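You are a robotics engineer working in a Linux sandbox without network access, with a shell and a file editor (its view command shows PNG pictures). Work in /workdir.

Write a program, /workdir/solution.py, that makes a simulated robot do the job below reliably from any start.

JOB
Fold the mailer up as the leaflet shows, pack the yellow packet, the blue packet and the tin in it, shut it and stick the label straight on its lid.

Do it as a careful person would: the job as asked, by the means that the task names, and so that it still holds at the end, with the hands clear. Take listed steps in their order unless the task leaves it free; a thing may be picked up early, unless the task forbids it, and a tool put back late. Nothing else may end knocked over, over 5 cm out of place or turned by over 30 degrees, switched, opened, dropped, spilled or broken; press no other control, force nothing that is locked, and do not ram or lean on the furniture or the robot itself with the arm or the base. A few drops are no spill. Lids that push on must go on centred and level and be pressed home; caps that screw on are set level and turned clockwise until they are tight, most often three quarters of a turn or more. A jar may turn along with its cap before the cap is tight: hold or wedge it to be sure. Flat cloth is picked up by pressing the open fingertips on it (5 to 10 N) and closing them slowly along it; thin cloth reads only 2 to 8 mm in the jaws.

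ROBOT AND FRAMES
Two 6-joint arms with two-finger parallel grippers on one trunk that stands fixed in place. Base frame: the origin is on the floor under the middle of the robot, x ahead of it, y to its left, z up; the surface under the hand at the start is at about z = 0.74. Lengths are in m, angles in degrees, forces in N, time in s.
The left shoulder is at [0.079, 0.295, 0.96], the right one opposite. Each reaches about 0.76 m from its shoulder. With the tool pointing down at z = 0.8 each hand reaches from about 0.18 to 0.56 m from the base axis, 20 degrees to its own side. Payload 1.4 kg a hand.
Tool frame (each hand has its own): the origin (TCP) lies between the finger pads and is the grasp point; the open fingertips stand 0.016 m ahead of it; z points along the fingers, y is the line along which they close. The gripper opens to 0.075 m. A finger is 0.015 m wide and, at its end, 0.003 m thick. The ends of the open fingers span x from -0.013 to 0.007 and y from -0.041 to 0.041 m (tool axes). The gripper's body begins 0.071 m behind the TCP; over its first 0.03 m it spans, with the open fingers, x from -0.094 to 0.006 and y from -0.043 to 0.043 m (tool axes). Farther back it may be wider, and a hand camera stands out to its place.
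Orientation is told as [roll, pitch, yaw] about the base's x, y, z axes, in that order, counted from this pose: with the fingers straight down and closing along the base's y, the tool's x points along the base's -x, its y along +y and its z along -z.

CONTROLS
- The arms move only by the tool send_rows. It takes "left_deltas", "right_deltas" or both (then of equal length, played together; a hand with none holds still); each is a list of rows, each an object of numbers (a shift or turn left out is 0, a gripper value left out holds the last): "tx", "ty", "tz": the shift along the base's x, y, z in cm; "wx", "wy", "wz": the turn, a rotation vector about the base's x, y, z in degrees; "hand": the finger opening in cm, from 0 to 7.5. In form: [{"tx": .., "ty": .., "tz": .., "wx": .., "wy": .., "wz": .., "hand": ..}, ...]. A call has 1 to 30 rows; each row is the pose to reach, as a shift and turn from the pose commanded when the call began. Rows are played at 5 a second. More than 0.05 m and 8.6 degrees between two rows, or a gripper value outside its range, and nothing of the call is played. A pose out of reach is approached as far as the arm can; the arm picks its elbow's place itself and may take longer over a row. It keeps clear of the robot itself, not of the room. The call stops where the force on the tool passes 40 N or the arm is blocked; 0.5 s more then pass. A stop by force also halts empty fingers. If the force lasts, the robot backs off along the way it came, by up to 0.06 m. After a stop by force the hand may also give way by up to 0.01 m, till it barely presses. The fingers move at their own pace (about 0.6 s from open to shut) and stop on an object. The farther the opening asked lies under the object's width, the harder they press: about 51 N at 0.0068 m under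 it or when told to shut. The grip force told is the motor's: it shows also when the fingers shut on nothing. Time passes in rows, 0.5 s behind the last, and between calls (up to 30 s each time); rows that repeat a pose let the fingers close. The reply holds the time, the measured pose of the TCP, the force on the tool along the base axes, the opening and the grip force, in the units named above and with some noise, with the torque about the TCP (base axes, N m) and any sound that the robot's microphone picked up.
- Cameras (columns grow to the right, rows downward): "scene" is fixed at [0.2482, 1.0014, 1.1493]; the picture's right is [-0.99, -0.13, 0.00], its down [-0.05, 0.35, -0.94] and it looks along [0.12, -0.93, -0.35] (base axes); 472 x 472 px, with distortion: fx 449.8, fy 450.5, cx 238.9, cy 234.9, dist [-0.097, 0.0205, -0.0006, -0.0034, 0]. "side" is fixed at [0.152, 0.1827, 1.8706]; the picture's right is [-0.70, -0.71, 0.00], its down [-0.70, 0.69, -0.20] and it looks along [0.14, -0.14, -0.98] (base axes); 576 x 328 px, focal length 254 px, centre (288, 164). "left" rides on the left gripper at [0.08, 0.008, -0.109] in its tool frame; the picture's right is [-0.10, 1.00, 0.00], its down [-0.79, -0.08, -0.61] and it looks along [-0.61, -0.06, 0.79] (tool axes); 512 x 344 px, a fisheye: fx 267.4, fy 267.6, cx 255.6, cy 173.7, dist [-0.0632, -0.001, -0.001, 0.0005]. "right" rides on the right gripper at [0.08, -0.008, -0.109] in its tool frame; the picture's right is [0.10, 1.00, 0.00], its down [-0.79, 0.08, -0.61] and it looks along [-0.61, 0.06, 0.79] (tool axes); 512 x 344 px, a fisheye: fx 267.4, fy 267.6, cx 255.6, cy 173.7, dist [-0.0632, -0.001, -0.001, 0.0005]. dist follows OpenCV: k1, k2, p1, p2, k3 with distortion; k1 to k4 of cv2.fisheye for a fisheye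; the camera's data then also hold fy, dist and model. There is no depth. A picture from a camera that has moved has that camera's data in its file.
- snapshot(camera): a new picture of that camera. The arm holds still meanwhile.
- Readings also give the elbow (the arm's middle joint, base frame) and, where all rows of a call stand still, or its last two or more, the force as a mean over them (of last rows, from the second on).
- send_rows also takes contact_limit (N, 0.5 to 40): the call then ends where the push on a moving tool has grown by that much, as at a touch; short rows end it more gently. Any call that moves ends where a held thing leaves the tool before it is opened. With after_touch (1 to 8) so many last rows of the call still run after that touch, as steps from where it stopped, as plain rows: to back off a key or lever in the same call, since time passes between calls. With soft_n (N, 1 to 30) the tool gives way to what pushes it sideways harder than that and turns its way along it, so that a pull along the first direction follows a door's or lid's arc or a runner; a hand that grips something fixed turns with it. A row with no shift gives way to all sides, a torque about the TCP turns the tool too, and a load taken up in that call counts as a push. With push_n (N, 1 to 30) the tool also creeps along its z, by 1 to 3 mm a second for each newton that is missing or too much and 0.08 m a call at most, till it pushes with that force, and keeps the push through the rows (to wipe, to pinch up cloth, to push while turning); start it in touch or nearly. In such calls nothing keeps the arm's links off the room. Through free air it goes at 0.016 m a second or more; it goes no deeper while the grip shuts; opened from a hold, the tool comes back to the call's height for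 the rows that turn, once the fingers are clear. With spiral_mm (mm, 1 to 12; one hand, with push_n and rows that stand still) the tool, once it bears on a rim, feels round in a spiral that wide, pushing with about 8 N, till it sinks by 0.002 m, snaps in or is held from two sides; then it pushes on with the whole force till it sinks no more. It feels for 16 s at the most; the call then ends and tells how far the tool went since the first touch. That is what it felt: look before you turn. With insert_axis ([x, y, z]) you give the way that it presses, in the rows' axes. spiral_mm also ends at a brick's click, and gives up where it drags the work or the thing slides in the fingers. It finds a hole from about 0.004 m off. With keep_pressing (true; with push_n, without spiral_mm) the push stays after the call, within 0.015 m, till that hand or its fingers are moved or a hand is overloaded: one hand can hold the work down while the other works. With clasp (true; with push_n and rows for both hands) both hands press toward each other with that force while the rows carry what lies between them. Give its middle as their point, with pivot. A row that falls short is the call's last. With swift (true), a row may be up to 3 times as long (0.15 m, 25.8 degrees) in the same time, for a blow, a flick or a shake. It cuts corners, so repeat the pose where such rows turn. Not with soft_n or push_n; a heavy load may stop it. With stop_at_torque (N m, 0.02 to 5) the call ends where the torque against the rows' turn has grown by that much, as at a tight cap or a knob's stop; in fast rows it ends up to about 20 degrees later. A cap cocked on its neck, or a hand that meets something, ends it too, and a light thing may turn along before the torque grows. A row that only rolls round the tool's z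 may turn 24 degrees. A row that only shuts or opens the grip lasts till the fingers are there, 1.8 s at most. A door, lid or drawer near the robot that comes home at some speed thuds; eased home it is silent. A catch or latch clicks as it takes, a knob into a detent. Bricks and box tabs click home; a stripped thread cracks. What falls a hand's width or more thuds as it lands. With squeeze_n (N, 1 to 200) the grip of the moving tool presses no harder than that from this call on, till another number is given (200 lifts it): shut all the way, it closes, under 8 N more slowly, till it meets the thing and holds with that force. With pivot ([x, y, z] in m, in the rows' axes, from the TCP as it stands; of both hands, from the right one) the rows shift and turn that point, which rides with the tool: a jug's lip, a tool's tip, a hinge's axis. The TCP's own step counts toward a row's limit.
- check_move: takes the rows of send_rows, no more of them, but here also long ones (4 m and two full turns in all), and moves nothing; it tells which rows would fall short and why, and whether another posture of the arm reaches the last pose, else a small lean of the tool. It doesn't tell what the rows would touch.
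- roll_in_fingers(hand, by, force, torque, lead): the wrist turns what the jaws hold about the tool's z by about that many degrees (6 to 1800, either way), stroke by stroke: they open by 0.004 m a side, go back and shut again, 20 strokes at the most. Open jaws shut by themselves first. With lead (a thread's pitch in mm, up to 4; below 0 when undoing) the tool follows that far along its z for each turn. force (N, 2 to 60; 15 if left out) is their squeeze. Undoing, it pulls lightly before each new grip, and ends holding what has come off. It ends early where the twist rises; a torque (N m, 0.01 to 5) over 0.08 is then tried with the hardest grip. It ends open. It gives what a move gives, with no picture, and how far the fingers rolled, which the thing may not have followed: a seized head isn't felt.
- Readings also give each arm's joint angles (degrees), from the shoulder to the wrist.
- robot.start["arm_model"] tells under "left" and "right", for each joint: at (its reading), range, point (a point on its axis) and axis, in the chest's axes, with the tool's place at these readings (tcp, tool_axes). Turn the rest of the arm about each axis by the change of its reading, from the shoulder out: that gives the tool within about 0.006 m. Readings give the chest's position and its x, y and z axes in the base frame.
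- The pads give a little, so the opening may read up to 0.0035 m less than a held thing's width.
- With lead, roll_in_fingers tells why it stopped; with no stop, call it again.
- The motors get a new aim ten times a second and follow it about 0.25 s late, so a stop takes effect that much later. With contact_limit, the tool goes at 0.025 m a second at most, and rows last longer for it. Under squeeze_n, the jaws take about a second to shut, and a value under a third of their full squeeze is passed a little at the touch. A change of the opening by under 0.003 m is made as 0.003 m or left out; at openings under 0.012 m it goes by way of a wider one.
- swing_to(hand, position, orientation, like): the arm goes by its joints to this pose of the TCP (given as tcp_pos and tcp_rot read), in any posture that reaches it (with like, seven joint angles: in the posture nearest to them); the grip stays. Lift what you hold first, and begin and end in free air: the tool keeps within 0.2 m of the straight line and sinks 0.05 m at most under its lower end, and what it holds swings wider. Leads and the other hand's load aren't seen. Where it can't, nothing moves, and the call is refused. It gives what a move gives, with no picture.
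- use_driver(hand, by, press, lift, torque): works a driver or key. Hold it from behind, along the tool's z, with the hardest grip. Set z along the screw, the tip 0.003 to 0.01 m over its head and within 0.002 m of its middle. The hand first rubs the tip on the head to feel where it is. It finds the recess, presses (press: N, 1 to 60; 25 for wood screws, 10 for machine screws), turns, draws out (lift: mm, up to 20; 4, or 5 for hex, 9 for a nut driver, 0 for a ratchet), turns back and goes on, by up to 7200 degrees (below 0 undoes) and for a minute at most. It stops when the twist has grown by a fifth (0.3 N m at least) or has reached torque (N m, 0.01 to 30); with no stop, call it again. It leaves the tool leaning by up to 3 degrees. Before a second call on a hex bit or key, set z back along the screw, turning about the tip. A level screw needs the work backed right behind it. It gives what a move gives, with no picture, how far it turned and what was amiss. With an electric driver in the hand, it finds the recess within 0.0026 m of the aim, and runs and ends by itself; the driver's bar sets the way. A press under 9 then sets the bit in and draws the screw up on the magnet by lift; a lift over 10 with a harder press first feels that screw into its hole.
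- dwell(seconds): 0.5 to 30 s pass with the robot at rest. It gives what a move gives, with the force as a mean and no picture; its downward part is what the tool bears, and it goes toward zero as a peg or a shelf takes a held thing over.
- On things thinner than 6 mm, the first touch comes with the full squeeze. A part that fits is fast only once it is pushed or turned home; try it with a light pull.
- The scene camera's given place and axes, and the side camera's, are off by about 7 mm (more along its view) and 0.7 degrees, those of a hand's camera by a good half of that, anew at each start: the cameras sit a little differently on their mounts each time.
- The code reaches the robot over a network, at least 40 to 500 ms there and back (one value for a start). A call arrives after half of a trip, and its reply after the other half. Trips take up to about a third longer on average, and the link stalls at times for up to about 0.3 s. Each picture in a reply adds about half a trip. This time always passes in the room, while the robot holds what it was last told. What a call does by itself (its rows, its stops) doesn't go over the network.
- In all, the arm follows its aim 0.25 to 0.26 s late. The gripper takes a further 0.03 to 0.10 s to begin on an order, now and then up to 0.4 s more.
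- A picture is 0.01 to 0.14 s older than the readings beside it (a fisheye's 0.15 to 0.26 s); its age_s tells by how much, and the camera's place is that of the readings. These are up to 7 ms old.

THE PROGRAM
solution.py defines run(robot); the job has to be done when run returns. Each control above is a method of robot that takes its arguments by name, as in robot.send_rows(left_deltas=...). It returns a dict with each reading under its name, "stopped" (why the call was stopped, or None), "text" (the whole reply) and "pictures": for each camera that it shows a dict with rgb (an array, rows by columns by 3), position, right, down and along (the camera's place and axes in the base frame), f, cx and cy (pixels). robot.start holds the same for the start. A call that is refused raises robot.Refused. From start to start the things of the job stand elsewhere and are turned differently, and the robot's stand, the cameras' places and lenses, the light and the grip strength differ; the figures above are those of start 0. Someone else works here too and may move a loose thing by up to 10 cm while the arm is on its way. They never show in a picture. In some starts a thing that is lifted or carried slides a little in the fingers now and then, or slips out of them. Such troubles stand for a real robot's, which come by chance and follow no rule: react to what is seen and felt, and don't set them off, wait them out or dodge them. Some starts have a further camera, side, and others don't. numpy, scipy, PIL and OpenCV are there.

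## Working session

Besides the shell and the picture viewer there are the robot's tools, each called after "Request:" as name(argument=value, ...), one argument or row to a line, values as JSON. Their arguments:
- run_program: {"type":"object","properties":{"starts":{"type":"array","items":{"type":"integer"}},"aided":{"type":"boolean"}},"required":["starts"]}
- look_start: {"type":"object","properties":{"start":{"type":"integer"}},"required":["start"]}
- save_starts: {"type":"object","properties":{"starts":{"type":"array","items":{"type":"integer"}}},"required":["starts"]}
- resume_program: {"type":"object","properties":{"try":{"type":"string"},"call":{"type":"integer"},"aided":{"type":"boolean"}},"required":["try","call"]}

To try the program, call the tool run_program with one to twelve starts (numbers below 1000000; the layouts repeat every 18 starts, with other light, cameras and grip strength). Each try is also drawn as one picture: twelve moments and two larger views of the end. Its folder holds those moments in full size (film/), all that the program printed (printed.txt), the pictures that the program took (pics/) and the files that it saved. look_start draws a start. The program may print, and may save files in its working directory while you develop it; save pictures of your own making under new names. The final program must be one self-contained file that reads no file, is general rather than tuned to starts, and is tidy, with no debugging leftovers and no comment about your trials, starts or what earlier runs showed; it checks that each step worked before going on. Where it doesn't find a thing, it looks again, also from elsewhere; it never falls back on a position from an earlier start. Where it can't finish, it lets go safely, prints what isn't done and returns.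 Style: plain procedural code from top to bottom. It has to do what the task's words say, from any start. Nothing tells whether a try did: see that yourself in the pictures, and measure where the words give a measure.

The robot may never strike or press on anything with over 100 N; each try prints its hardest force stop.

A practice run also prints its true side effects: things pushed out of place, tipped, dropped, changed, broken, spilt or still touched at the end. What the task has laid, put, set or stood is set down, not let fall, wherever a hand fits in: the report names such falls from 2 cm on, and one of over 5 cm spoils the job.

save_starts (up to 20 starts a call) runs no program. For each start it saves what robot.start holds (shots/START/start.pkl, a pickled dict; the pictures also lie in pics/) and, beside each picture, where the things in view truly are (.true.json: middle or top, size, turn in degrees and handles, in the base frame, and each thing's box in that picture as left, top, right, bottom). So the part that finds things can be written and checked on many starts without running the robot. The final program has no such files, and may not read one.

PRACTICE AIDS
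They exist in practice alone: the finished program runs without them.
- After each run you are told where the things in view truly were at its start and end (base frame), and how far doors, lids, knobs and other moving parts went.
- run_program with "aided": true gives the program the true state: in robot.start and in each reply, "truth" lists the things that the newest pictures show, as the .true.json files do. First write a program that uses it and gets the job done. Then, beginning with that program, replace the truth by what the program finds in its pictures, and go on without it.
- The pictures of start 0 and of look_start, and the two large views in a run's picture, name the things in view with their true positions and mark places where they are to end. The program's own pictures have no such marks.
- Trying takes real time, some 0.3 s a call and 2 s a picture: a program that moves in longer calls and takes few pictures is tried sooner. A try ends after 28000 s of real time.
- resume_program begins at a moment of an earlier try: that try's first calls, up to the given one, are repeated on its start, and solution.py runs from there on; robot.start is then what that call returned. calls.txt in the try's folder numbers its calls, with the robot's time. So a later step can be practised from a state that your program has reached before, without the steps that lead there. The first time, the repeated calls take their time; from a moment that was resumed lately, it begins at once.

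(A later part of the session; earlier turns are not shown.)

```bash
cd /workdir; cat src/d_fold.py
```

```text
# ---------------------------------------------------------------- folding the walls

def on_panel(panel, x, y):
    """Where a point of the flat blank is now."""
    return apply(folded(S["angles"])[panel], (x / 1000, y / 1000, CARD / 2)) * 1000


def press(hand, x, y, R, load, z=4.0):
    """Set the shut fingertips down from above and press with the given force."""
    use_tip(hand)
    go(hand, at((x, y, z + 7), R), 0, step=0.02, rest=0)
    go(hand, [at((x, y, z), R), (at((x, y, z), R), pushing(*load))], step=0.003)


def let_up(hand, height, step=0.02):
    T = S["aim"][hand]
    go(hand, [T, shifted(T, UP * height / 1000)], step=step, rest=0)


def scoop(hand, x, y, heading, sg):
    """Get the rear finger under a flat edge: lift it by friction, then swing the fingertip's other corner under it."""
    corner = np.array([-7, -20 * sg, 16.0])
    ahead = np.array([cosd(heading), sind(heading), 0])
    use_tip(hand, corner)

    def place(forward, z, yaw, tilt, swing, push=0, down=0):
        R = lean(heading + sg * yaw, tilt, 90 * sg) @ turn((0, 1, 0), -swing)
        return at(edge + ahead * forward + UP * z, R, corner), pushing(*(ahead * push - UP * down))

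    for yaw, tilt, push in 2 * ((9, 16, 3.5), (6, 12, 4.2), (13, 20, 3.5), (9, 10, 3.2)):
        level, edge = (yaw, tilt, -5 - yaw * tilt / 57), np.array([x, y, 0.0])
        travel(hand, place(-9, 30, *level)[0], 40)
        locate()
        go(hand, place(-9, 8, *level), step=0.02, rest=0)
        go(hand, [place(-9, 0, *level), place(-9, 0, *level, down=1.5)], step=0.003)
        edge[2] = tip_place(hand)[2]
        go(hand, place(0, 0, *level, push, 1.5), step=0.003)
        sh(hand, "against")  #DBG
        edge += ahead * ((tip_place(hand) - edge) @ ahead)
        go(hand, [place(0, 0, *level, push), place(0, 12, *level, push)], step=0.006)
        go(hand, place(0, 12, yaw, tilt, 22, push), twist=4)
        sh(hand, "swung")  #DBG
        if (tip_place(hand) - edge) @ ahead < 5:
            go(hand, [place(0, 12, 0, 30, 22, push), place(4, 12, 0, 50, 22, 2), place(18, 14, 0, 50, 20)], step=0.006, rest=0)
            return
        go(hand, place(-8, 24, yaw, tilt, 0), rest=0)
    raise Failed("no finger got under the card")


def arc(hinge, out, radius, angles, R, tip=TIP, push=0.0):
    """Waypoints that take a fingertip round a level hinge, pressing the way it goes."""
    hinge, out = np.array(hinge, float), np.array([*out, 0.0])
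    return [(at(hinge + radius * (out * cosd(a) + UP * sind(a)), R, tip), pushing(*(push * (UP * cosd(a) - out * sind(a)))))
            for a in angles]


BASE_HOLD = lean(-70, 35, -90)


def raise_front():
    """Lift the front wall while the left hand holds the blank down; it springs back about half way."""
    x, hinge, out, hold = -28, (-28, -54, 1.4), (0, -1), BASE_HOLD
    travel("left", at((x, 150, 60), hold), 0, rest=0)
    press("left", x, 150, hold, (0, -1, -11))
    scoop("right", x, -126, 90, 1)
    R, pad = lean(90, 55, 90), (0, -20, 16)
    use_tip("right", pad)
    go("right", at((x, -105, 10), R, pad), step=0.006)
    let_up("left", 30)
    go("left", at((x, 5, 32), hold), rest=0)
    go("left", at((x, 5, 14), hold), step=0.008, rest=0)
    move({"left": [at((x, 5, 4), hold), (at((x, 5, 4), hold), pushing(0, -1.5, -12))],
          "right": [(at((x, -105, 10), R, pad), pushing(0, 0.5, 2))]}, step=0.003, rest=0)
    sh("right", "held")  #DBG
    go("right", arc(hinge, out, 52, range(30, 91, 15), R, pad, 3), step=0.012)
    sh("right", "up")  #DBG
    go("right", arc(hinge, out, 52, [70, 50, 35], R, pad), step=0.02, rest=0)
    draw_back("right", 45)
    let_up("left", 12)
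    expect({"front": 38})
    return S["angles"]["front"] > 22


def pin_front():
    """Fold the front wall far over, and keep it there with the right hand."""
    x, hinge, out, R = -10, (-10, -54, 1.4), (0, -1), lean(90, 55, 90)
    press("left", -28, 42, BASE_HOLD, (0, -1, -10))
    use_tip("right")
    go("right", [at((x, -130, 24), R), at((x, -106, 20), R)], 0, step=0.015, rest=0)
    R = lean(90, 48, 90)
    go("right", arc(hinge, out, 52, [30, 50], R) + arc(hinge, out, 52, range(70, 151, 20), R, push=2.5), step=0.015, rest=0)
    go("right", (S["aim"]["right"], pushing(0, 1.5, -6.5)))
    sh("right", "over")  #DBG
    let_up("left", 90)
    sh("right", "done")  #DBG
    S["angles"].update({"left front ear": -10, "right front ear": -10})
    expect({"front": 141})
    if S["angles"]["front"] > 120:
        return True
    go("right", [at((x, -10, 100), R), at((x, -140, 100), R)], step=0.02)
    return False


def raise_back():
    """Lift the back wall by the far end of the lid."""
    x, hinge, out = 0, (0, 54, 1.4), (0, 1)
    travel("left", at((x, 304, 90), lean(-90, 20, -90)), 40, rest=0)
    scoop("left", x, 297.5, -90, -1)
    R, pad = lean(-77, 52, -90), (0, 20, 16)
    use_tip("left", pad)
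    go("left", arc(hinge, out, 220, range(12, 113, 10), R, pad, 0.7), step=0.03)
    sh("left", "up")  #DBG
    go("left", arc(hinge, out, 220, [97, 82, 67], R, pad) + arc(hinge, out, 275, [60], R, pad))
    sh("left", "off")  #DBG
    expect({"back": 45})
    return S["angles"]["back"] > 28


def overfold_back():
    """Fold the back wall far over while the right hand makes way, then let both walls spring up."""
    x, hinge, out, R = 0, (0, 54, 1.4), (0, 1), lean(-80, 60, -90)
    use_tip("left")
    go("left", [at((x, 265, 180), lean(-80, 46, -90)), at((x, 232, 70), R), at((x, 170, 28), R)], 0, rest=0)
    go("left", at((x, 105, 26), R), step=0.02)
    sh("left", "behind")  #DBG
    pin = [(S["aim"]["right"], S["push"]["right"])]
    for a, push, y, z, tilt, load in ((55, 0, 0, 0, 0, 0), (75, 1, 0, 0, 0, 0), (95, 2.5, 0, 0, 0, 0), (110, 2.5, -13, 28, 58, (2, -4)), (125, 2.5, -16, 27, 62, (2, -3)),
                                  (132, 2.5, -45, 27, 62, (1.5, -1)), (140, 3, -58, 22, 64, (0.5, 0)), (146, 8, -63, 20, 64, (0, 0))):
        T = arc(hinge, out, 55, [a], lean(-80, np.interp(a, [50, 110], [60, 42]), -90))[0][0]
        dip = np.interp(a, [55, 140, 146], [-20, 68, 85])
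        pin = [(at((-10, y, z), lean(90, tilt, 90)), pushing(0, *load))] if tilt else pin
        move({"left": [(T, pushing(0, -push * cosd(dip), -push * sind(dip)))], "right": pin}, step=0.012)
    sh("left", "over")  #DBG
    S["reply"] = S["robot"].dwell(seconds=10)
    sh("left", "over")  #DBG
    R = lean(-80, 45, -90)
    go("left", arc(hinge, out, 58, [140, 120, 100, 80, 60], R), step=0.015, rest=0)
    draw_back("left", 60)
    draw_back("right", 40)
    sh("left", "done")  #DBG
    S["angles"].update({"left front ear": 0, "right front ear": 0})
    expect({"front": 85, "back": 80})
    if min(S["angles"]["front"], S["angles"]["back"]) < 60:
        raise Failed("the front and back walls do not stay up")


def fold_long_walls():
    repeat(raise_front, "the front wall could not be raised")
    repeat(pin_front, "the front wall could not be folded over")
    checkpoint("front")  #DBG
    repeat(raise_back, "the back wall could not be raised")
    overfold_back()


def holds_card(hand):
    return 1.2 < width(hand) < 4.5


def hold_front(hand):
    """Take the front wall by its faces, leaning away from the other side."""
    x, tilt = (-42, 28) if hand == "left" else (34, 45)
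    use_tip(hand)
    for _ in range(3):
        grasp = at((x, on_panel("front", 0, -106)[1], 52), lean(90 + 90 * SIDE[hand], tilt), (0, 0, 0))
        above = shifted(backed(grasp, 20), UP * 0.06)
        travel(hand, above, 45, rest=0)
        go(hand, grasp, step=0.02)
        go(hand, grasp, 0, squeeze_n=200)
        sh(hand, "grasp")  #DBG
        if holds_card(hand):
            S["aim"][hand] = true_pose(hand)
            return
        go(hand, [(grasp, np.zeros(3), 45), above])
        find_mailer("front")
    raise Failed("the front wall could not be grasped")


def hold_lid(hand):
    """Take the lid by its upper corner and stand the back wall upright."""
    sg = SIDE[hand]

    def grasp(y, angle, back=0):
        R = turn((1, 0, 0), angle - 90) @ (lean(0, 30, 180) if hand == "left" else lean(180, 48))
        return at(np.array([62 * sg, y, 158]) - R[:, 2] * back, R)

    use_tip(hand)
    for _ in range(3):
        y = on_panel("lid", 0, 215)[1]
        travel(hand, grasp(y, 90, 80), OPEN, rest=0)
        go(hand, grasp(y, 88), step=0.02)
        go(hand, [(grasp(y, 88), np.zeros(3), 0)], squeeze_n=200)
        sh(hand, "lid")  #DBG
        if holds_card(hand):
            go(hand, [(grasp(y, 88), -7 * UP), (grasp(54, 91), -7 * UP)], step=0.01)
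            expect({"back": 90, "lid": 0})
            return stand_back_wall(hand)
        let_go(hand, OPEN, 80)
        find_mailer("back", "lid")
    raise Failed("the lid could not be grasped")


def stand_back_wall(holder):
    """The hand that holds the lid keeps the back wall upright wherever the mailer has slid."""
    for _ in range(3):
        lean_back = tip_place(holder)[1] - 53
        print("#DBG lean", lean_back)
        if abs(lean_back) < 5:
            return
        go(holder, [(S["aim"][holder], -7 * UP), (shifted(S["aim"][holder], pushing(0, -lean_back / 1000, 0)), -7 * UP)], step=0.01)
        locate()


def hold_side(hand):
    """Take a finished side wall between the jaws and weigh the mailer down."""
    T = at((87.5 * SIDE[hand], 5, 45), astride(hand, 0, 35))
    go(hand, T, 30)
    go(hand, T, 0)
    go(hand, (T, -4 * UP))
    sh(hand, "side")  #DBG
    if not 6.5 < width(hand) < 11:
        raise Failed(f"the {hand} wall is not as it should be")


def let_go(hand, opening, distance):
    go(hand, S["aim"][hand], opening)
    draw_back(hand, distance)


def carry(hand, places, load=2):
    """Lead the held mailer through the given poses."""
    grasp = inv(S["box"]) @ S["aim"][hand]
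    path, before = [], S["box"]
    for place in places:
        path += [(between(before, place, s) @ grasp, -load * UP) for s in np.linspace(0, 1, int(gap(before, place)[1] / 15) + 2)[1:]]
        before = place
    S["box"] = before
    go(hand, path, step=0.02, twist=5)


# For an ear at -20, 50, 100 and 150 degrees: the tool's heading, tilt and roll, and the fingertip's height.
EAR_PUSH = {-1: ((-34, -26, -20, -10), (38, 47, 53, 54), (85, 92, 104, 110), (22, 28, 32, 34)),
            1: ((-6, -50, -56, -66), (65, 64, 55, 56), (82, 82, 45, 10), (40, 45, 49, 49))}


def fold_ear(hand, end):
    """Turn an ear in, and on against its wall, so that it springs back no farther than square."""
    sg = SIDE[hand]
    use_tip(hand)

    def place(angle, push=0):
        heading, tilt, roll, z = (np.interp(angle, (-20, 50, 100, 150), row) for row in EAR_PUSH[end])
        along, across = np.array([sg * cosd(angle), -end * sind(angle), 0]), np.array([sg * sind(angle), end * cosd(angle), 0])
        point = np.array([87.3 * sg, 54 * end, z]) + 35 * along + 5 * across
        return at(point, lean(90 + sg * (90 + heading), tilt, roll * sg)), pushing(*(-push * across))

    start = place(-28)[0]
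    travel(hand, shifted(start, pushing(0.055 * sg, 0, 0.04)), 0, rest=0)
    go(hand, [shifted(start, pushing(0.03 * sg, 0, 0)), start], step=0.02, rest=0)
    grasp = inv(true_pose(OTHER[hand])) @ S["box"]
    for angles, push, rest in (((0, 25, 50, 75), 1.5, 2), ((100, 130), 1.5, 2), ((150,), 1.5, 2), ((157,), 2, 12)):
        go(hand, [place(a, push) for a in angles], step=0.012, rest=rest)
        S["box"] = on_table(*flat(true_pose(OTHER[hand]) @ grasp)) if end < 0 else S["box"]
        sh(hand, "ear")  #DBG
    folded_in = is_resisted(hand)
    go(hand, [place(a) for a in (130, 100, 75)], step=0.012, rest=0)
    go(hand, shifted(place(75)[0], pushing(0.07 * sg, 0, 0.015)), rest=0)
    sh(hand, "ears")  #DBG
    S["angles"][f"{hand} {'front' if end < 0 else 'back'} ear"] = 92
    return folded_in


PALM = (6, 0, -66)


def astride(hand, tilt, back=0):
    """The jaws across the hand's own side wall, tilted toward the mailer's middle and toward its back."""
    return turn((1, 0, 0), back) @ lean(90 + 90 * SIDE[hand], tilt, 90 * SIDE[hand])


def seat_tabs(hand):
    """Pinch the inner wall's foot over its slots, then press the wall home with the palm while the jaws let go."""
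    sg, clicks = SIDE[hand], S["clicks"]
    use_tip(hand, PALM)
    for tilt, squeeze, needed in ((0, 5, 2), (3, 8, 2), (0, 12, 1), (3, 4, 1), (6, 8, 1)):
        R = turn((0, 1, 0), -tilt * sg) @ astride(hand, 0, 40)
        above = at((87.5 * sg, -40, 86), R, PALM)
        go(hand, above, 30, step=0.012, squeeze_n=200)
        go(hand, (above, -2 * UP), 0, rest=6)
        s2(hand, "pinched")  #DBG
        locate()
        T = at((tip_place(hand)[0], -39, 79), R, PALM)
        go(hand, T, squeeze_n=squeeze, step=0.003)
        s2(hand, "eased")  #DBG
        for load, opening in ((10, 0), (18, 0), (18, 20), (23, 20)):
            go(hand, (T, pushing(-0.16 * load * sg, 0.08 * load, -load)), opening, rest=4)
            s2(hand, "press %d" % load)  #DBG
        go(hand, T, 24, squeeze_n=200)
        s2(hand, "off")  #DBG
        if S["clicks"] >= clicks + needed:
            S["angles"].update(front=88, back=89)
            return use_tip(hand)
    raise Failed(f"the {hand} wall's tabs did not go home")


def keep_lid(holder):
    """Take the lid again if it has got away."""
    if not holds_card(holder):
        let_go(holder, OPEN, 70)
        stand_by(holder)
        find_mailer("back", "lid")
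        hold_lid(holder)


def lift_flap(hand):
    """Tip the mailer with the other hand, so that this one's fingertips get under the side flap."""
    keep_lid(OTHER[hand])
    sg, holder, level, R, y = SIDE[hand], OTHER[hand], S["box"], astride(hand, 50), -24
    edge, angle = (137.5, 15) if hand == "right" else (90.7, 18)
    pivot = pose(p=(-edge * sg / 1000, 0, 0))
    use_tip(hand)
    travel(hand, at((sg * 260, y, 85), R), 0, rest=0)
    carry(holder, [level @ pivot @ pose(turn((0, 1, 0), -angle * sg)) @ inv(pivot)], 4)
    sh(holder, "tilted")  #DBG
    tilted, S["box"] = S["box"], level
    go(hand, [at((sg * 240, y, 66), R), at((sg * 205, y, 66), R)], step=0.02)
    S["box"] = tilted
    carry(holder, [level], 7)
    sh(hand, "under")  #DBG
    expect({f"{hand} outer": 27})
    return S["angles"][f"{hand} outer"] > 9


# Angle turned, the tool's tilt to the middle and to the back, its opening, and the fingertip's radius and place along the wall.
ROLL = ((12, 42, 12, 75, 55, -24), (35, 32, 15, 75, 57, -24), (60, 22, 18, 75, 57, -24), (90, 8, 22, 75, 56, -22),
        (115, 2, 28, 68, 54, -13), (140, 0, 35, 48, 52, 0), (160, 0, 40, 30, 50, 12))


def roll_wall(hand):
    """Raise the side flap, and roll its end over the ears with the inner finger."""
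    sg = SIDE[hand]
    hinge, out = (sg * 90.7, -24, 1.4), (sg, 0)
    go(hand, arc(hinge, out, 126, [35, 50, 65], astride(hand, 50), push=1) + arc(hinge, out, 124, [80, 94], astride(hand, 45, 10), push=1), step=0.02)
    sh(hand, "raised")  #DBG
    for angle, tilt, back, opening, radius, y in ROLL:
        point = (sg * (86 - radius * sind(angle) - 3 * (angle > 100)), y, 77 + radius * cosd(angle))
        T, angle = at(point, astride(hand, tilt, back), (0, sg * opening / 2, 16)), min(angle, 90)
        go(hand, (T, pushing(-2 * sg * cosd(angle), 0, -2 * sind(angle)), opening), step=0.012, twist=5, rest=0)
    sh(hand, "rolled")  #DBG
    S["angles"].update({f"{hand} {name}": 90 for name in ("outer", "top", "inner", "front ear", "back ear")})
    locate()


def bring(hand, places):
    """Lead the mailer by its front wall through these places, turning it clockwise; the hand keeps its hold."""
    hold_front(hand)
    carry(hand, [on_table(*place) for place in places[:-1] if place[2] < flat(S["box"])[2]] + [on_table(*places[-1])])
    sh(hand, "carried")  #DBG
    if holds_card(hand):
        go(hand, (S["aim"][hand], -6 * UP))
        return True
    let_go(hand, 45, 70)
    find_mailer("front", "back")
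    return False


def face_robot():
    """Reach over the lid, take the mailer by its front wall and turn that wall toward the robot."""
    let_up("right", 80)
    travel("right", parked("right"))
    go("left", [at((10, 165, 300), lean(-45, 55, -35)), at((-30, -50, 320), lean(-45, 55, -40)), at((-50, -60, 150), lean(0, 28))])
    find_mailer("front", "back")
    x, y = S["work"]
    repeat(bring, "the mailer could not be turned round", "left", [(max(x, 0.39), y - 0.02, -22), (max(x, 0.405), y, -52), (0.41, 0.16, -82)])
    stand_by("right")


def stand_by(hand):
    """Beside the mailer, with the camera on it."""
    go(hand, at((-170, -20, 210), lean(10, 25, -40)) if hand == "left" else at((150, -30, 190), lean(170, 45)))


def fold_side(hand):
    """Ears in, outer wall up, inner wall over and home. The other hand begins at the front wall and ends off the mailer."""
    holder = OTHER[hand]
    locate("front", "back")
    repeat(fold_ear, f"the {hand} front ear could not be folded", hand, -1)
    let_go(holder, 45, 70)
    stand_by(holder)
    find_mailer("front", "back")
    hold_lid(holder)
    repeat(fold_ear, f"the {hand} back ear could not be folded", hand, 1)
    locate()
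    checkpoint(hand[0] + "ears")  #DBG
    repeat(lift_flap, f"the {hand} side flap could not be lifted", hand)
    keep_lid(holder)
    stand_back_wall(holder)
    roll_wall(hand)
    checkpoint(hand[0] + "rolled")  #DBG
    seat_tabs(hand)
    let_go(holder, 45, 70)
    stand_by(holder)


PACKING = (0.41, 0.085, -84)


def fold_sides():
    fold_side("right")
    let_go("right", 30, 85)
    stand_by("right")
    find_mailer("lid")
    checkpoint("rside")  #DBG
    repeat(bring, "the mailer could not be moved over", "right", [(0.42, 0.116, -88)])
    fold_side("left")
    locate("lid")
    hold_side("left")
    carry("left", [on_table(*PACKING)])
    locate("lid")
```

```bash
cd /workdir; cat src/e_lid.py src/f_label.py src/g_run.py
```

```text
# ---------------------------------------------------------------- packing and shutting

def lean_lid():
    """Bend the lid back, out of the wrist's way, while the left hand holds its side wall."""
    use_tip("right")

    def place(angle, push=0):
        along, across = np.array([0, sind(angle), cosd(angle)]), np.array([0, cosd(angle), -sind(angle)])
        R = lean(135, np.interp(angle, (-12, 66), (70, 50)), 8)
        return at((45, 54, 74.5) + 75 * along - 4 * across, R), pushing(*(push * across))

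    start = place(-25)[0]
    travel("right", shifted(start, pushing(0.05, -0.03, 0.01)), 0, rest=0)
    go("right", [start] + [place(a, 1.8) for a in (0, 20, 40, 64)], step=0.015)
    sh("right", "leant")  #DBG
    go("right", [place(40), place(10), shifted(start, pushing(0.1, -0.03, 0.01))], step=0.025, rest=0)
    go("right", at((210, -30, 200), lean(170, 45)))
    expect({"lid": -23})
    return S["angles"]["lid"] < -13


def lies_inside(name):
    """Whether the good shows inside the mailer, from above its left wall."""
    glide("left", at((-100, 0, 130), lean(0, 18)), OPEN)
    top = [(x, y, 3 + (len(S["packed"]) + 1) * GOOD[2]) for x in range(-70, 71, 4) for y in range(-46, 47, 4)]
    share = colour_mask(look("left"), name, apply(S["box"], np.array(top) / 1000)).mean()
    print("#DBG inside", name, share)
    return share > 0.05


def pack_good(name):
    """Stack a good in the middle of the mailer."""
    def held(x, z):
        return good_grasp(S["box"] @ pose(p=np.array([x + 4, 4, z]) / 1000), tilt)

    _, tilt = pick_good([name])
    floor = 3 + len(S["packed"]) * GOOD[2]
    glide("left", held(-270, 35))
    find_mailer("lid")
    if holds_good():
        go("left", [held(-175, 35), held(-175, 92), held(0, 92)], rest=1)
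    if holds_good():
        set_down(held(0, floor))
        go("left", held(0, 92), rest=0)
    packed = lies_inside(name)
    go("left", [held(-130, 92), held(-270, 70)], rest=0)
    sh("left", "packed")  #DBG
    if packed:
        S["packed"].append(name)
        del S["goods"][name]
    else:
        search_goods([name])
    return packed


def hold_wing():
    """The left hand takes the upright lid by its faces, reaching over the flat wing."""
    def grasp(y, back=0):
        R = lean(0, 54, 180)
        return at(np.array([-66, y, np.interp(y, (54, 80), (126, 120))]) - R[:, 2] * back, R)

    use_tip("left")
    start = on_panel("lid", 0, 183)[1] + 2
    travel("left", grasp(start, 90), OPEN, rest=0)
    go("left", grasp(start), step=0.02)
    sh("left", "round")  #DBG
    closing = zip(np.linspace(start, 54, 7)[1:], (60, 45, 30, 18, 10, 0))
    go("left", [(grasp(y), np.zeros(3), opening) for y, opening in closing], squeeze_n=200)
    sh("left", "gripped")  #DBG
    if holds_card("left"):
        go("left", (grasp(54), -4 * UP))
        return True
    let_go("left", OPEN, 90)
    find_mailer("lid")
    return False


def fold_tuck():
    use_tip("right")
    hold = S["aim"]["left"]

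    def place(angle, push=0):
        heading, tilt = (np.interp(angle, (-12, 70, 140), row) for row in ((182, 186, 174), (62, 52, 46)))
        along, across = np.array([0, -sind(angle), cosd(angle)]), np.array([0, cosd(angle), sind(angle)])
        hinge = (30, 54 - push * cosd(min(angle, 100)), 179)
        return at(hinge + 57 * along + 5 * across, lean(heading, tilt, -10)), pushing(*(-push * across))

    start = place(-20)[0]
    travel("right", shifted(start, pushing(0.075, -0.04, 0)), 0, rest=0)
    go("right", [shifted(start, pushing(0.065, 0, 0)), start], step=0.02, rest=0)
    push = 6.0
    for angle in (15, 35, 55, 75, 95, 117, 140):
        for _ in range(3):
            T, F = place(angle, push)
            move({"right": [(T, F)], "left": [(hold, pushing(0, 0.7 * push * cosd(angle), -3))]}, step=0.012)
            lag = (apply(T, TIP / 1000) - apply(true_pose("right"), TIP / 1000)) @ unit(F) * 1000
            sh("right", "tuck %d %.1f" % (angle, push))  #DBG
            push = np.clip(push + 0.2 * lag, 2, 7.5)
            if lag < 7:
                break
    move({"right": [place(a) for a in (115, 90, 60)] + [shifted(place(60)[0], pushing(0.13, 0, 0))], "left": [(hold, -4 * UP)]}, step=0.015, rest=0)
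    sh("right", "tucked")  #DBG
    expect({"tuck": 74})
    return S["angles"]["tuck"] > 62


def fold_wing(hand, give=0):
    """Turn a wing in, and on against the lid, which gives way by so many mm meanwhile."""
    sg = SIDE[hand]
    use_tip(hand)

    def place(angle, push=0):
        heading, tilt, roll, z = (np.interp(angle, (-18, 80, 162), row) for row in ((3, 2, -42), (54, 62, 75), (5, 41, 80), (136, 126, 136)))
        along, across = np.array([sg * cosd(angle), -sind(angle), 0]), np.array([sg * sind(angle), cosd(angle), 0])
        y = 54 + give * np.interp(angle, (-18, 20, 90, 140, 164), (0.3, -0.17, 0, 0.42, 1))
        return at((79.3 * sg, y, z) + 46 * along + 5 * across, lean(90 + sg * (90 + heading), tilt, roll * sg)), pushing(*(-push * across))

    start = place(-22)[0]
    go(hand, [shifted(start, pushing(0.055 * sg, -0.04, 0.005)), shifted(start, pushing(0.045 * sg, 0, 0.005)), start], 0, step=0.025, rest=0)
    go(hand, [place(a, 1.8) for a in (0, 25, 50, 80, 110, 140, 164)], step=0.012, rest=15)
    sh(hand, "wing")  #DBG
    folded_in = is_resisted(hand)
    go(hand, [place(a) for a in (140, 110, 78)], step=0.012, rest=0)
    go(hand, shifted(place(78)[0], pushing(0.06 * sg, 0, 0)), rest=0)
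    sh(hand, "winged")  #DBG
    expect({f"{hand} wing": 91, "lid": 0})
    return folded_in and S["angles"][f"{hand} wing"] > 60


def steady_front():
    """The right hand holds the front wall, low enough to stay under the tuck flap."""
    grasp = at((30, -55, 51), lean(180, 50))
    above = shifted(backed(grasp, 20), pushing(0, -0.008, 0.05))
    travel("right", above, 30, rest=0)
    go("right", grasp, step=0.02)
    go("right", grasp, 0)
    sh("right", "front")  #DBG
    if holds_card("right"):
        go("right", (grasp, -4 * UP))
        return True
    go("right", [(grasp, np.zeros(3), 30), above])
    locate()
    return False


def nod_lid():
    """The left hand bends the lid forward so that it stays upright."""
    hold = inv(S["box"]) @ S["aim"]["left"]
    nod = folded({"back": 90, "lid": 24})["lid"] @ inv(folded({"back": 90})["lid"])
    go("left", [(S["box"] @ between(np.eye(4), nod, 0.5) @ hold, -4 * UP), (S["box"] @ nod @ hold, -4 * UP), (S["box"] @ hold, -4 * UP)], twist=4)


def follow_mailer(angles):
    """Take the mailer's new place if it has slid."""
    known = S["box"]
    expect(angles)
    if gap(known, S["box"])[0] < 0.015:
        S["box"] = known


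def lower_lid():
    """Pinch the tuck flap toward the lid, lead its edge in behind the front wall, and push the lid down."""
    start = S["angles"]["lid"] - 14
    use_tip("left")

    def place(angle, tilt, opening, load=1.0, lift=0):
        R = turn((1, 0, 0), tilt) @ lean(0, np.interp(angle, (0, 40), (34, 22)))
        along, across = np.array([0, -sind(angle), cosd(angle)]), np.array([0, cosd(angle), sind(angle)])
        point = (-10, 54, 74.5 + lift) + 75 * along + 1.5 * across
        return at(point, R, (0, opening / 2, 16)), pushing(*(-load * (1.5 * across + 2 * along))), opening

    def pressed(angle, tilt, opening, load):
        return place(angle, tilt, opening)[0], -load * UP, opening

    above = place(start, 6, 68, 0, 72)[0]
    go("left", [shifted(above, pushing(-0.12, 0, 0)), above], 68, rest=0)
    go("left", place(start, 3, 68, 0, 45), step=0.02, rest=0)
    go("left", place(start + 3, 0, 66, 0.3, 2), step=0.01)
    sh("left", "over")  #DBG
    for angle, tilt, opening in ((5, 0, 52), (22, 0, 45), (40, 19, 44), (52, 30, 44), (65, 38, 44), (66, 24, 44)):
        if angle > start:
            go("left", place(angle, tilt, opening), step=0.01, twist=4)
            sh("left", "shut %d" % angle)  #DBG
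            if width("left") > 56 and angle > 5:  # the flap's edge is wedged against the finger
                go("left", (S["aim"]["left"], np.zeros(3), OPEN))
                let_up("left", 75)
                find_mailer("lid", "tuck")
                return False
            if angle == 22:
                follow_mailer({"lid": 22, "tuck": 114})
    go("left", pressed(70, 8, 44, 3.2), step=0.01, twist=4)
    sh("left", "shut 70")  #DBG
    go("left", [pressed(70 + i, 8, 44 + 3 * i, 3.5) for i in range(1, 11)])
    sh("left", "shut 80")  #DBG
    go("left", [pressed(91, 6, 74, 3.5), pressed(91, 6, 74, 8)], step=0.005, rest=5)
    sh("left", "pressed")  #DBG
    let_up("left", 60, 0.006)
    go("left", shifted(S["aim"]["left"], pushing(-0.06, 0, 0.04)))
    S["angles"].update(tuck=88, lid=50)
    expect({"lid": 90})
    if S["angles"]["lid"] > 65:
        return True
    locate("lid", "tuck")
    return False


def press_lid():
    """Press the lid home near its front edge."""
    R, z = lean(0, 22), on_panel("lid", 0, 212)[2] + 4
    go("left", at((0, -30, z + 40), R), 0, rest=0)
    press("left", 0, -30, R, (0, 0, -2), z)
    go("left", [(at((0, -30, 77), R), -load * UP) for load in (4, 12)], step=0.004, rest=5)
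    sh("left", "home")  #DBG
    let_up("left", 60, 0.006)
    go("left", at((-70, -45, 170), R), OPEN)
    expect({"lid": 90})
    return S["angles"]["lid"] > 82


def pack():
    repeat(lean_lid, "the lid could not be bent back")
    let_go("left", 40, 70)
    go("left", at((-190, -20, 110), lean(0, 20)))
    checkpoint("lean")  #DBG
    for name in HUES:
        repeat(pack_good, f"the {name} slipped out again and again", name)


def fold_flaps():
    find_mailer("lid")
    repeat(hold_wing, "the lid could not be grasped")
    nod_lid()
    expect({"lid": 0})
    repeat(fold_tuck, "the tuck flap could not be folded")
    repeat(fold_wing, "the right wing could not be folded", "right")
    repeat(steady_front, "the front wall could not be grasped")
    let_go("left", 40, 105)
    locate("lid")
    repeat(fold_wing, "the left wing could not be folded", "left", 24)
    go("right", S["aim"]["right"], 30)
    go("right", [shifted(backed(S["aim"]["right"], 30), UP * 0.04), shifted(S["aim"]["right"], pushing(0.13, 0, 0.05))])
    find_mailer("lid")


def shut():
    repeat(lower_lid, "the lid could not be tucked in")
    repeat(press_lid, "the lid does not go home")


# ---------------------------------------------------------------- the label

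FREE = 72  # mm of the label that stick out of the jaws


def label_pose(frame, way, y, z, pitch, opening=0, finger=-1, down=0):
    """A waypoint for the finger on the label's sticky side (-1) or on its face (1); way is the tool's roll and skew."""
    R = turn((1, 0, 0), -pitch) @ turn(UP, way[1]) @ axes((0, 1, 0), (way[0], 0, 0))
    return frame @ tool((0, y, z), R, (0, finger * np.sign(R[1, 1]) * opening / 2, 16)), -down * UP, opening


def lid_frame(box):
    return box @ pose(p=(0.012, 0, 0.075))


def label_ease(box, way):
    """How well within reach the label can be taken and laid this way."""
    taking = [label_pose(S["feeder"], way, y, z, 76, opening)[0] for y, z, opening in ((-51, 45, OPEN), (-51, -13, OPEN), (-28, 10, 0), (30, 110, 0))]
    laying = [label_pose(lid_frame(box), way, *values)[0] for values in ((10, 77, 60), (-22, 9, 60), (-22, 9, 90, 30), (22, 0, 95, 44, 1), (8, 40, 90, 75, 1))]
    stand = min((from_block(centres, (0, 0, 0.865), (0.145, 0.45, 0.03)) - radii).min() for centres, radii in (balls("right", T) for T in taking))
    return min(20, stand * 1000 - 12, *(spare("right", T) for T in taking + laying)) - 0.4 * abs(way[1])


LABEL_WAYS = [(roll, skew) for roll in (1, -1) for skew in range(-20, 21, 5)]


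def push_mailer(goal):
    """Push the shut mailer to the right with the open left fingers."""
    R, start = lean(0, 45), S["box"]
    use_tip("left")
    glide("left", at((-165, 0, 150), lean(0, 40)), 70)
    go("left", at((-120, 0, 25), R), rest=0)
    go("left", [between(start, goal, s) @ tool((-90, 0, 25), R) for s in np.linspace(0, 1, 6)], step=0.012)
    S["box"] = goal
    go("left", [at((-120, 0, 40), R), at((-165, 0, 150), lean(0, 40))])


def take_label(way):
    """Hook the label's overhanging end up with one finger, pinch it with the other, and peel it off the feeder."""
    def near(y, z, opening=OPEN):
        return label_pose(place, way, y, z, 76, opening)

    use_tip("right")
    place = S["feeder"]
    glide("right", near(-51, 45)[0], OPEN)
    view = look("right")
    fits = [fit_label(view, place @ pose(p=(0, y, 0))) for y in (0, 0.015, 0.03)]
    place = next((fit for fit in fits if fit is not None), None)
    lab2("hover")  #DBG
    if place is None:
        search_label()
        return False
    for rise in (0, 14):  # the end has to go higher once the label's middle has come loose
        go("right", [near(-51, 30), near(-51, -13)], step=0.008)
        go("right", [near(-41, -13), near(-39, -3 + 0.5 * rise)], step=0.002)
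        go("right", [near(-36, 2 + 0.8 * rise), near(-32.5, 6 + rise)], step=0.0015)
        look("right"); lab2("hooked")  #DBG
        go("right", [near(-29.5, 9 + rise, 55), near(-27, 10 + rise, 34), near(-26, 10 + rise, 20)], step=0.001, rest=4, squeeze_n=8)
        look("right"); lab2("closing")  #DBG
        if width("right") < 25:
            break
        go("right", [near(-30, 10), near(-53, 0), near(-53, 45)], step=0.005)
    else:
        return False
    go("right", [near(-26, 10 + rise, opening) for opening in (15, 10, 5, 0)], rest=4, squeeze_n=200)
    go("right", near(-18, 40, 0), step=0.005, rest=0)
    go("right", [near(10, 70, 0), near(30, 110, 0)], step=0.008, rest=4)
    view = look("right")
    lab2("off")  #DBG
    spots = apply(place, np.array(list(product((-24, -18, -12, 12, 18, 24), (25, 30, 35, 40), [0]))) / 1000)
    print("#DBG spots", np.median(sample(view["light"], project(view, spots))) / np.percentile(view["light"], 70))
    return np.median(sample(view["light"], project(view, spots))) < 0.8 * np.percentile(view["light"], 70)


def lay_label(way):
    """Set the label's free end on the lid, roll it down, and peel the fingers off it."""
    def place(*values):
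        return label_pose(lid_frame(S["box"]), way, *values)

    def swung(angle, radius, lift=0):
        return place(46.5 - radius * cosd(angle), radius * sind(angle) + lift, 60)

    glide("right", swung(60, FREE, 45)[0])
    known = S["box"]
    find_mailer()
    if gap(known, S["box"])[0] < 0.015:  # the earlier pictures were taken from nearer by
        S["box"] = known
    go("right", swung(60, FREE, 25), rest=0)
    lab("above")  #DBG
    go("right", swung(60, FREE, -4), step=0.004)
    go("right", [swung(angle, FREE - less, -less) for angle, less in ((50, 3), (40, 3), (30, 3), (20, 2.5))] + [swung(8, FREE - 3)], step=0.005)
    lab("laid")  #DBG
    go("right", [place(-22, 9, 60 + opening, opening) for opening in range(6, 31, 6)], step=0.005)
    for y in (22, 8):
        go("right", place(y, 7, 92, y + 22, 1), rest=1)
        go("right", [place(y, 0, 95, y + 22, 1, down) for down in (0, 4, 4, 0)], step=0.004, rest=0)
        go("right", place(y, 7, 95, y + 22, 1) if y > 8 else place(y, 0, 95, y + 22, 1, 4))
    go("right", [place(8, 0, 95, opening, 1, 4) for opening in range(33, 76, 3)])
    go("right", [place(8, 0, 95, 75, 1), place(8, 40, 90, 75, 1)], step=0.006)
    lab("lifted")  #DBG


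def press_label(way):
    """Press the label down all along its length."""
    def place(y, z, down=0):
        return label_pose(lid_frame(S["box"]), way, y, z, pitch, 0, 1, down)

    pitch = max((90, 80, 70, 60), key=lambda pitch: min(10, *(spare("right", label_pose(lid_frame(S["box"]), way, y, 0, pitch)[0]) for y in (-40, 40))))
    go("right", place(0, 30), rest=0)
    for y in (0, 10, 20, 30, 40, -10, -20, -30, -40):
        go("right", place(y, 9), rest=0)
        go("right", [place(y, 0), place(y, 0, 5), place(y, 0, 5), place(y, 0), place(y, 9)], step=0.004, rest=0)
    go("right", label_pose(lid_frame(S["box"]), way, 0, 50, 70)[0])
    lab("pressed")  #DBG


def label_mailer():
    search_label()
    glide("right", parked("right"))
    x, y = S["box"][0, 3] + 0.02, max(S["feeder"][1, 3] + 0.21, -0.06)
    goals = [on_table(x, y, yaw) for yaw in (-82, -72, -62)]
    push_mailer(max(goals, key=lambda box: max(label_ease(box, way) for way in LABEL_WAYS)))
    find_mailer()
    glide("left", parked("left"), OPEN)
    checkpoint("pushed")  #DBG
    way = max(LABEL_WAYS, key=lambda way: label_ease(S["box"], way))
    print("#DBG way", way, label_ease(S["box"], way), flat(S["box"]))
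    repeat(take_label, "the label could not be taken off its feeder", way, times=6)
    lay_label(way)
    press_label(way)
    place = find_stuck_label(overlook("right", lid_frame(S["box"])[:3, 3], 0.25))
    glide("right", parked("right"), OPEN)
    if place is None or abs(place[2]) > 6:
        raise Failed("the label does not lie straight on the lid")
    if not locate("lid") or S["angles"]["lid"] < 82:
        raise Failed("the lid is not seen to be shut")


# ---------------------------------------------------------------- the job

def withdraw(hand):
    """Set down a good that is held, let go, and take the hand up and out of the way."""
    S["aim"][hand] = true_pose(hand)
    if hand == "left" and holds_good() and S["grip"][hand] == 0:
        for _ in range(60):
            go(hand, shifted(S["aim"][hand], -0.004 * UP))
            if true_pose(hand)[2, 3] > S["aim"][hand][2, 3] + 0.005:
                break
    go(hand, S["aim"][hand], min(width(hand) + 20, OPEN))
    draw_back(hand, 80)
    glide(hand, shifted(parked(hand), UP * 0.05))


STEPS = (("finding the blank", calibrate), ("finding the goods and the label", set_out), ("making room", clear_goods),
         ("turning the blank", turn_blank), ("the front and back walls", fold_long_walls), ("turning the mailer", face_robot),
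         ("the side walls", fold_sides), ("packing", pack), ("the lid's flaps", fold_flaps), ("shutting", shut), ("the label", label_mailer))


def run(robot):
    start_up(robot)
    for i, (_, step) in enumerate(STEPS):
        try:
            step()
            checkpoint(step.__name__)  #DBG
        except (Failed, robot.Refused) as trouble:
            print(f"Stopped because {trouble}. Not done: {', '.join(name for name, _ in STEPS[i:])}.")
            for hand in HANDS:
                with suppress(Failed, robot.Refused):
                    withdraw(hand)
            return
    print("The mailer is folded, packed, shut and labelled.")
```

```bash
cd /workdir; cat src/dbg.py; cat tmp/exp_full.py
```

```text
import pickle
np.set_printoptions(precision=4, suppress=True, linewidth=200)
MUTE=[]
def angles(t=None):
    t=t or S['reply'].get('truth') or []
    t=[x for x in t if not(abs(x.get('now',0)-90)<2.6 and ('wall' in x['name'] or 'ear' in x['name']))]
    m=[x for x in t if x['name']=='mailer']
    return ' '.join(f"{''.join(w[0] for w in x['name'].split()[1:]) if x['name']!='mailer lid' else 'lid'}={x['now']:.0f}" for x in t if abs(x.get('now',0))>2.5 and not any(k in x['name'] for k in MUTE))+(" |%.0f %.0f %.0f %.0f t%.0f"%(*np.array(m[0]['centre'])*1000,m[0]['yaw'],m[0]['tilt']) if m else '')
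def sh(h,tag=''):
    pt=S['tip'][h]*1000
    f=lambda T:apply(inv(S['box'])@T,np.array(pt)/1000)*1000
    j=lambda v,n=0:','.join('%.*f'%(n,x) for x in v)
    print(tag,h[0],'t%.0f'%S['reply']['clock'],j(f(true_pose(h))),'e',j(f(true_pose(h))-f(S['aim'][h])),'F',j(force(h)@S['box'][:3,:3]),'w%.1f'%width(h),angles())
def dump():
    print('STATE',repr({k:{h:np.round(S[k][h],6).tolist() for h in HANDS} for k in ('offset','mount','slack','sent','aim')}|{'box':np.round(S['box'],6).tolist()}))
import base64, zlib
class Counter:
    def __init__(s,r,n=0): s.r=r; s.n=n; s.start=r.start; s.Refused=r.Refused
    def __getattr__(s,k):
        f=getattr(s.r,k)
        def g(**kw):
            s.n+=1; o=f(**kw)
            for l in o.get('text','').splitlines():
                if l and not l.startswith(('left_','right_','clock','chest','truth','right joints','left joints','stops so far','taken','picture','scene','left:','right:')): print('!!',l[:170])
            if 'truth' in o: S['truth']=o['truth']; S['truths']=S.get('truths',[])[-3:]+[o['truth']]
            return o
        return g
def checkpoint(name):
    if name in('calibrate','turn_blank') and S.get('truth') is not None:
        B=tbox() if name=='turn_blank' else S.get('t0')
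        if B is not None: S['tcorr']=S['box']@inv(B)
    st={k:v for k,v in S.items() if k not in ('robot',)}; st['calls']=S['robot'].n
    st['reply']={k:v for k,v in S['reply'].items() if k!='pictures'}
    pickle.dump(st,open(f'ck_{name}.pkl','wb')); print('CK',name,S['robot'].n)
def restore(robot):
    S.clear(); S.update(pickle.loads(zlib.decompress(base64.b64decode(CKPT)))); S['robot']=Counter(robot,S['calls'])
    S.setdefault('clicks',0); S.setdefault('grip',{h:float(np.clip(round(width(h)),0,75)) for h in HANDS}); S.setdefault('push',{h:np.zeros(3) for h in HANDS}); S.setdefault('tip',{h:np.array([0,0,.016]) for h in HANDS})

def FB(*f): return S['box'][:3,:3]@np.array(f,float)
def tip(h): return apply(inv(S['box'])@true_pose(h),S['tip'][h])*1000
def tbox():
    m=[x for x in S.get('truth') or [] if x['name']=='mailer']
    return on_table(*m[0]['centre'][:2],m[0]['yaw']) if m else None
def sync():
    if 'tcorr' not in S: S['tcorr']=S['box']@inv(tbox())
    if tbox() is not None: S['box']=S['tcorr']@tbox()
def ang(n): return [x['now'] for x in S.get('truth') or [] if x['name']=='mailer '+n]
def fest(h):
    """force at the tip from the joints' deflection, box frame"""
    q=ik(h,read_pose(h))[0]; qc=ik(h,S['sent'][h])[0]; J=jacobian(h,q,apply(read_pose(h),S['tip'][h]))[:,:3]
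    w=1/(LAG*STIFFNESS); return np.linalg.lstsq(J*w[:,None],(qc-q)*STIFFNESS*w,rcond=None)[0]@S['box'][:3,:3]
def both(paths,grips=None,**o): return move({h:joint_path(h,S['aim'][h],T) for h,T in paths.items()},grips,**o)
def A(): return angles().split('|')[0]
def cen(n):
    r=[x['centre'] for x in S['truth'] if x['name']=='mailer '+n]
    return np.array(r[0]) if r else np.full(3,np.nan)
def guard(mm=25):
    m=[x for x in S['truth'] if x['name']=='mailer']; b=S['box']; sync()
    if m and (m[0]['tilt']>6 or gap(b,S['box'])[0]>mm/1000): raise Failed('box moved')
def tnames(): return {x['name']:x for x in S.get('truth') or []}
def dbg_place(name,place):
    c=[x for x in S.get('truth') or [] if x['name']==name.split()[-1]]
    if not c: print('see',name,np.round(flat(place),3)); return
    t=min(c,key=lambda x:np.hypot(*(place[:2,3]-x['centre'][:2]))); T=S.get('tcorr',np.eye(4))@on_table(*t['centre'][:2],t['yaw']); d=flat(inv(T)@place)
    print('see',name,np.round(flat(place),3),'err %.0f,%.0f,%.1f'%(d[0]*1000,d[1]*1000,wrap(2*d[2])/2))
TN={'front':'front wall','back':'back wall','tuck':'tuck flap','lid':'lid'}|{f'{h} {a}':f'{h} {b}' for h in HANDS for a,b in (('front ear','front ear'),('back ear','back ear'),('wing','lid wing'),('outer','outer wall'),('top','wall top'),('inner','inner wall'))}
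def seen(views,unsure,state,doubt,share):
    import time
    tr={}
    for t in S.get('truths',[])[-len(views):]: tr.update({x['name']:x for x in t})
    S['nloc']=S.get('nloc',0)+1; m=tr.get('mailer') or tr.get('mailer inside'); e=''
    if m:
        d=flat(inv(S.get('tcorr',np.eye(4))@on_table(*m['centre'][:2],m['yaw']))@on_table(*state[:3])); e='err %.1f,%.1f,%.1f t%s'%(d[0]*1000,d[1]*1000,d[2],m.get('tilt'))
    mv=flat(inv(S['box'])@on_table(*state[:3]))
    print('LOC',S['nloc'],'t%.0f'%S['reply']['clock'],'share %.2f doubt %.1f moved %.0f,%.0f,%.0f'%(share,doubt[:2].max()*1000,mv[0]*1000,mv[1]*1000,mv[2]),e,' '.join('%s %.0f(%.0f)/%.0f'%(n,state[3+HINGES.index(n)],doubt[3+HINGES.index(n)],tr.get('mailer '+TN[n],{}).get('now',np.nan)) for n in unsure))
    pickle.dump(dict(views=[{k:v for k,v in w.items() if k not in('light','tint','pink','evidence')} for w in views],white=S['white'],box=S['box'],angles=dict(S['angles']),unsure=unsure,truth=tr,tcorr=S.get('tcorr'),state=state),open('loc%02d.pkl'%S['nloc'],'wb'))
    if 0:
        state=state.copy(); bad=[]
        if np.hypot(*d[:2])>.006 or abs(d[2])>3 or share<.55 or doubt[:2].max()>.003: state[:3]=flat(S['tcorr']@on_table(*m['centre'][:2],m['yaw'])); bad.append('pose'); share=1; doubt=doubt*0
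        for i,n in enumerate(HINGES):
            t=tr.get('mailer '+TN[n],{}).get('now')
            if t is not None and n in unsure and abs(t-state[3+i])>10: state[3+i]=t; bad.append(n)
        off=['%s %.0f/%.0f'%(n,S['angles'].get(n,0),tr['mailer '+TN[n]]['now']) for n in HINGES if n not in unsure and 'mailer '+TN[n] in tr and abs(tr['mailer '+TN[n]]['now']-S['angles'].get(n,0))>8]
        if bad or off: print('   SUBST',bad,'OFF',off)
        if m.get('tilt',0)>20: raise Failed('tipped')
    return state,doubt,share
def lab(tag):
    look('right'); t=[x for x in S.get('truth') or [] if x['name']=='label']; B=tbox()
    print('label',tag,'t%.0f w%.2f'%(S['reply']['clock'],width('right')),' '.join(f"{x['centre']} {np.round(apply(inv(B),x['centre'])*1000) if B is not None else ''} yaw {x['yaw']}/{flat(B)[2] if B is not None else 0:.0f} tilt {x['tilt']} {x['foot_top_z']}" for x in t))

def dbg_rows(rows):
    for h,r in rows.items():
        m,T=min(((spare(h,x[0]),x[0]) for x in r),key=lambda a:a[0])
        if m<0: print('LIMIT',h,'%.0f'%m,np.round(np.degrees(ik(h,T)[0])))
def s2(h,t):
    a=[ang(h+' '+n)[0] if ang(h+' '+n) else np.nan for n in('outer wall','wall top','inner wall')]; c=np.cumsum(a); m=tnames().get('mailer')
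    e=tip_place(h)-apply(inv(S['box'])@S['aim'][h],S['tip'][h])*1000
    print(t,'t%.0f w%.1f'%(S['reply']['clock'],width(h)),*a,'X%.1f z%.1f'%(90.8+cosd(c)@[73.08,6.6,73.9],1.5+sind(c)@[73.08,6.6,73.9]),'F%.0f,%.0f,%.0f'%tuple(force(h)@S['box'][:3,:3]),'e%.0f,%.0f,%.0f'%tuple(e),'|%.0f %.0f %.0f t%.0f'%(*np.array(m['centre'][:2])*1000,m['yaw'],m['tilt']) if m else '')
import builtins
def print(*a,**k):
    if __import__('os').environ.get('DRY'): return builtins.print(*a,**k)
    with open('log.txt','a') as f: builtins.print(*a,file=f,**k)
def guarded(f):
    import traceback
    try: f()
    except Exception as e: print(traceback.format_exc()[-700:]); builtins.print('FAILED',repr(e)[:150],'t',S['reply']['clock'])
def lab2(tag):
    t=[x for x in S.get('truth') or [] if x['name']=='label']; F=S['feeder']; R=inv(F)@true_pose('right'); w=width('right'); sg=np.sign(R[1,1])
    n,f=(apply(R,(0,k*sg*w/2000,.016))*1000 for k in(-1,1))
    if t and 'l0' not in S: S['l0']=on_table(*t[0]['centre'][:2],t[0]['yaw'])
    print(tag,'t%.0f w%.1f near %.0f,%.1f,%.1f far %.0f,%.0f'%(S['reply']['clock'],w,*n,*f[1:]),*(['lab',np.round(apply(inv(S['l0']),t[0]['centre'])*1000-[0,0,75]),t[0]['yaw'],t[0]['tilt'],np.round(np.array(t[0]['foot_top_z'])*1000-815)] if t else []))
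def stages():
    for _,f in STEPS[4:]: f()
_run,_start_up=run,start_up
def start_up(robot):
    _start_up(robot); S['truth']=robot.start.get('truth'); S['t0']=tbox()
def run(robot):
    guarded(lambda:_run(Counter(robot)))
    builtins.print([l for l in open('log.txt').read().splitlines() if l.startswith(('Stopped','The mailer'))],'t',S['reply']['clock'])
```

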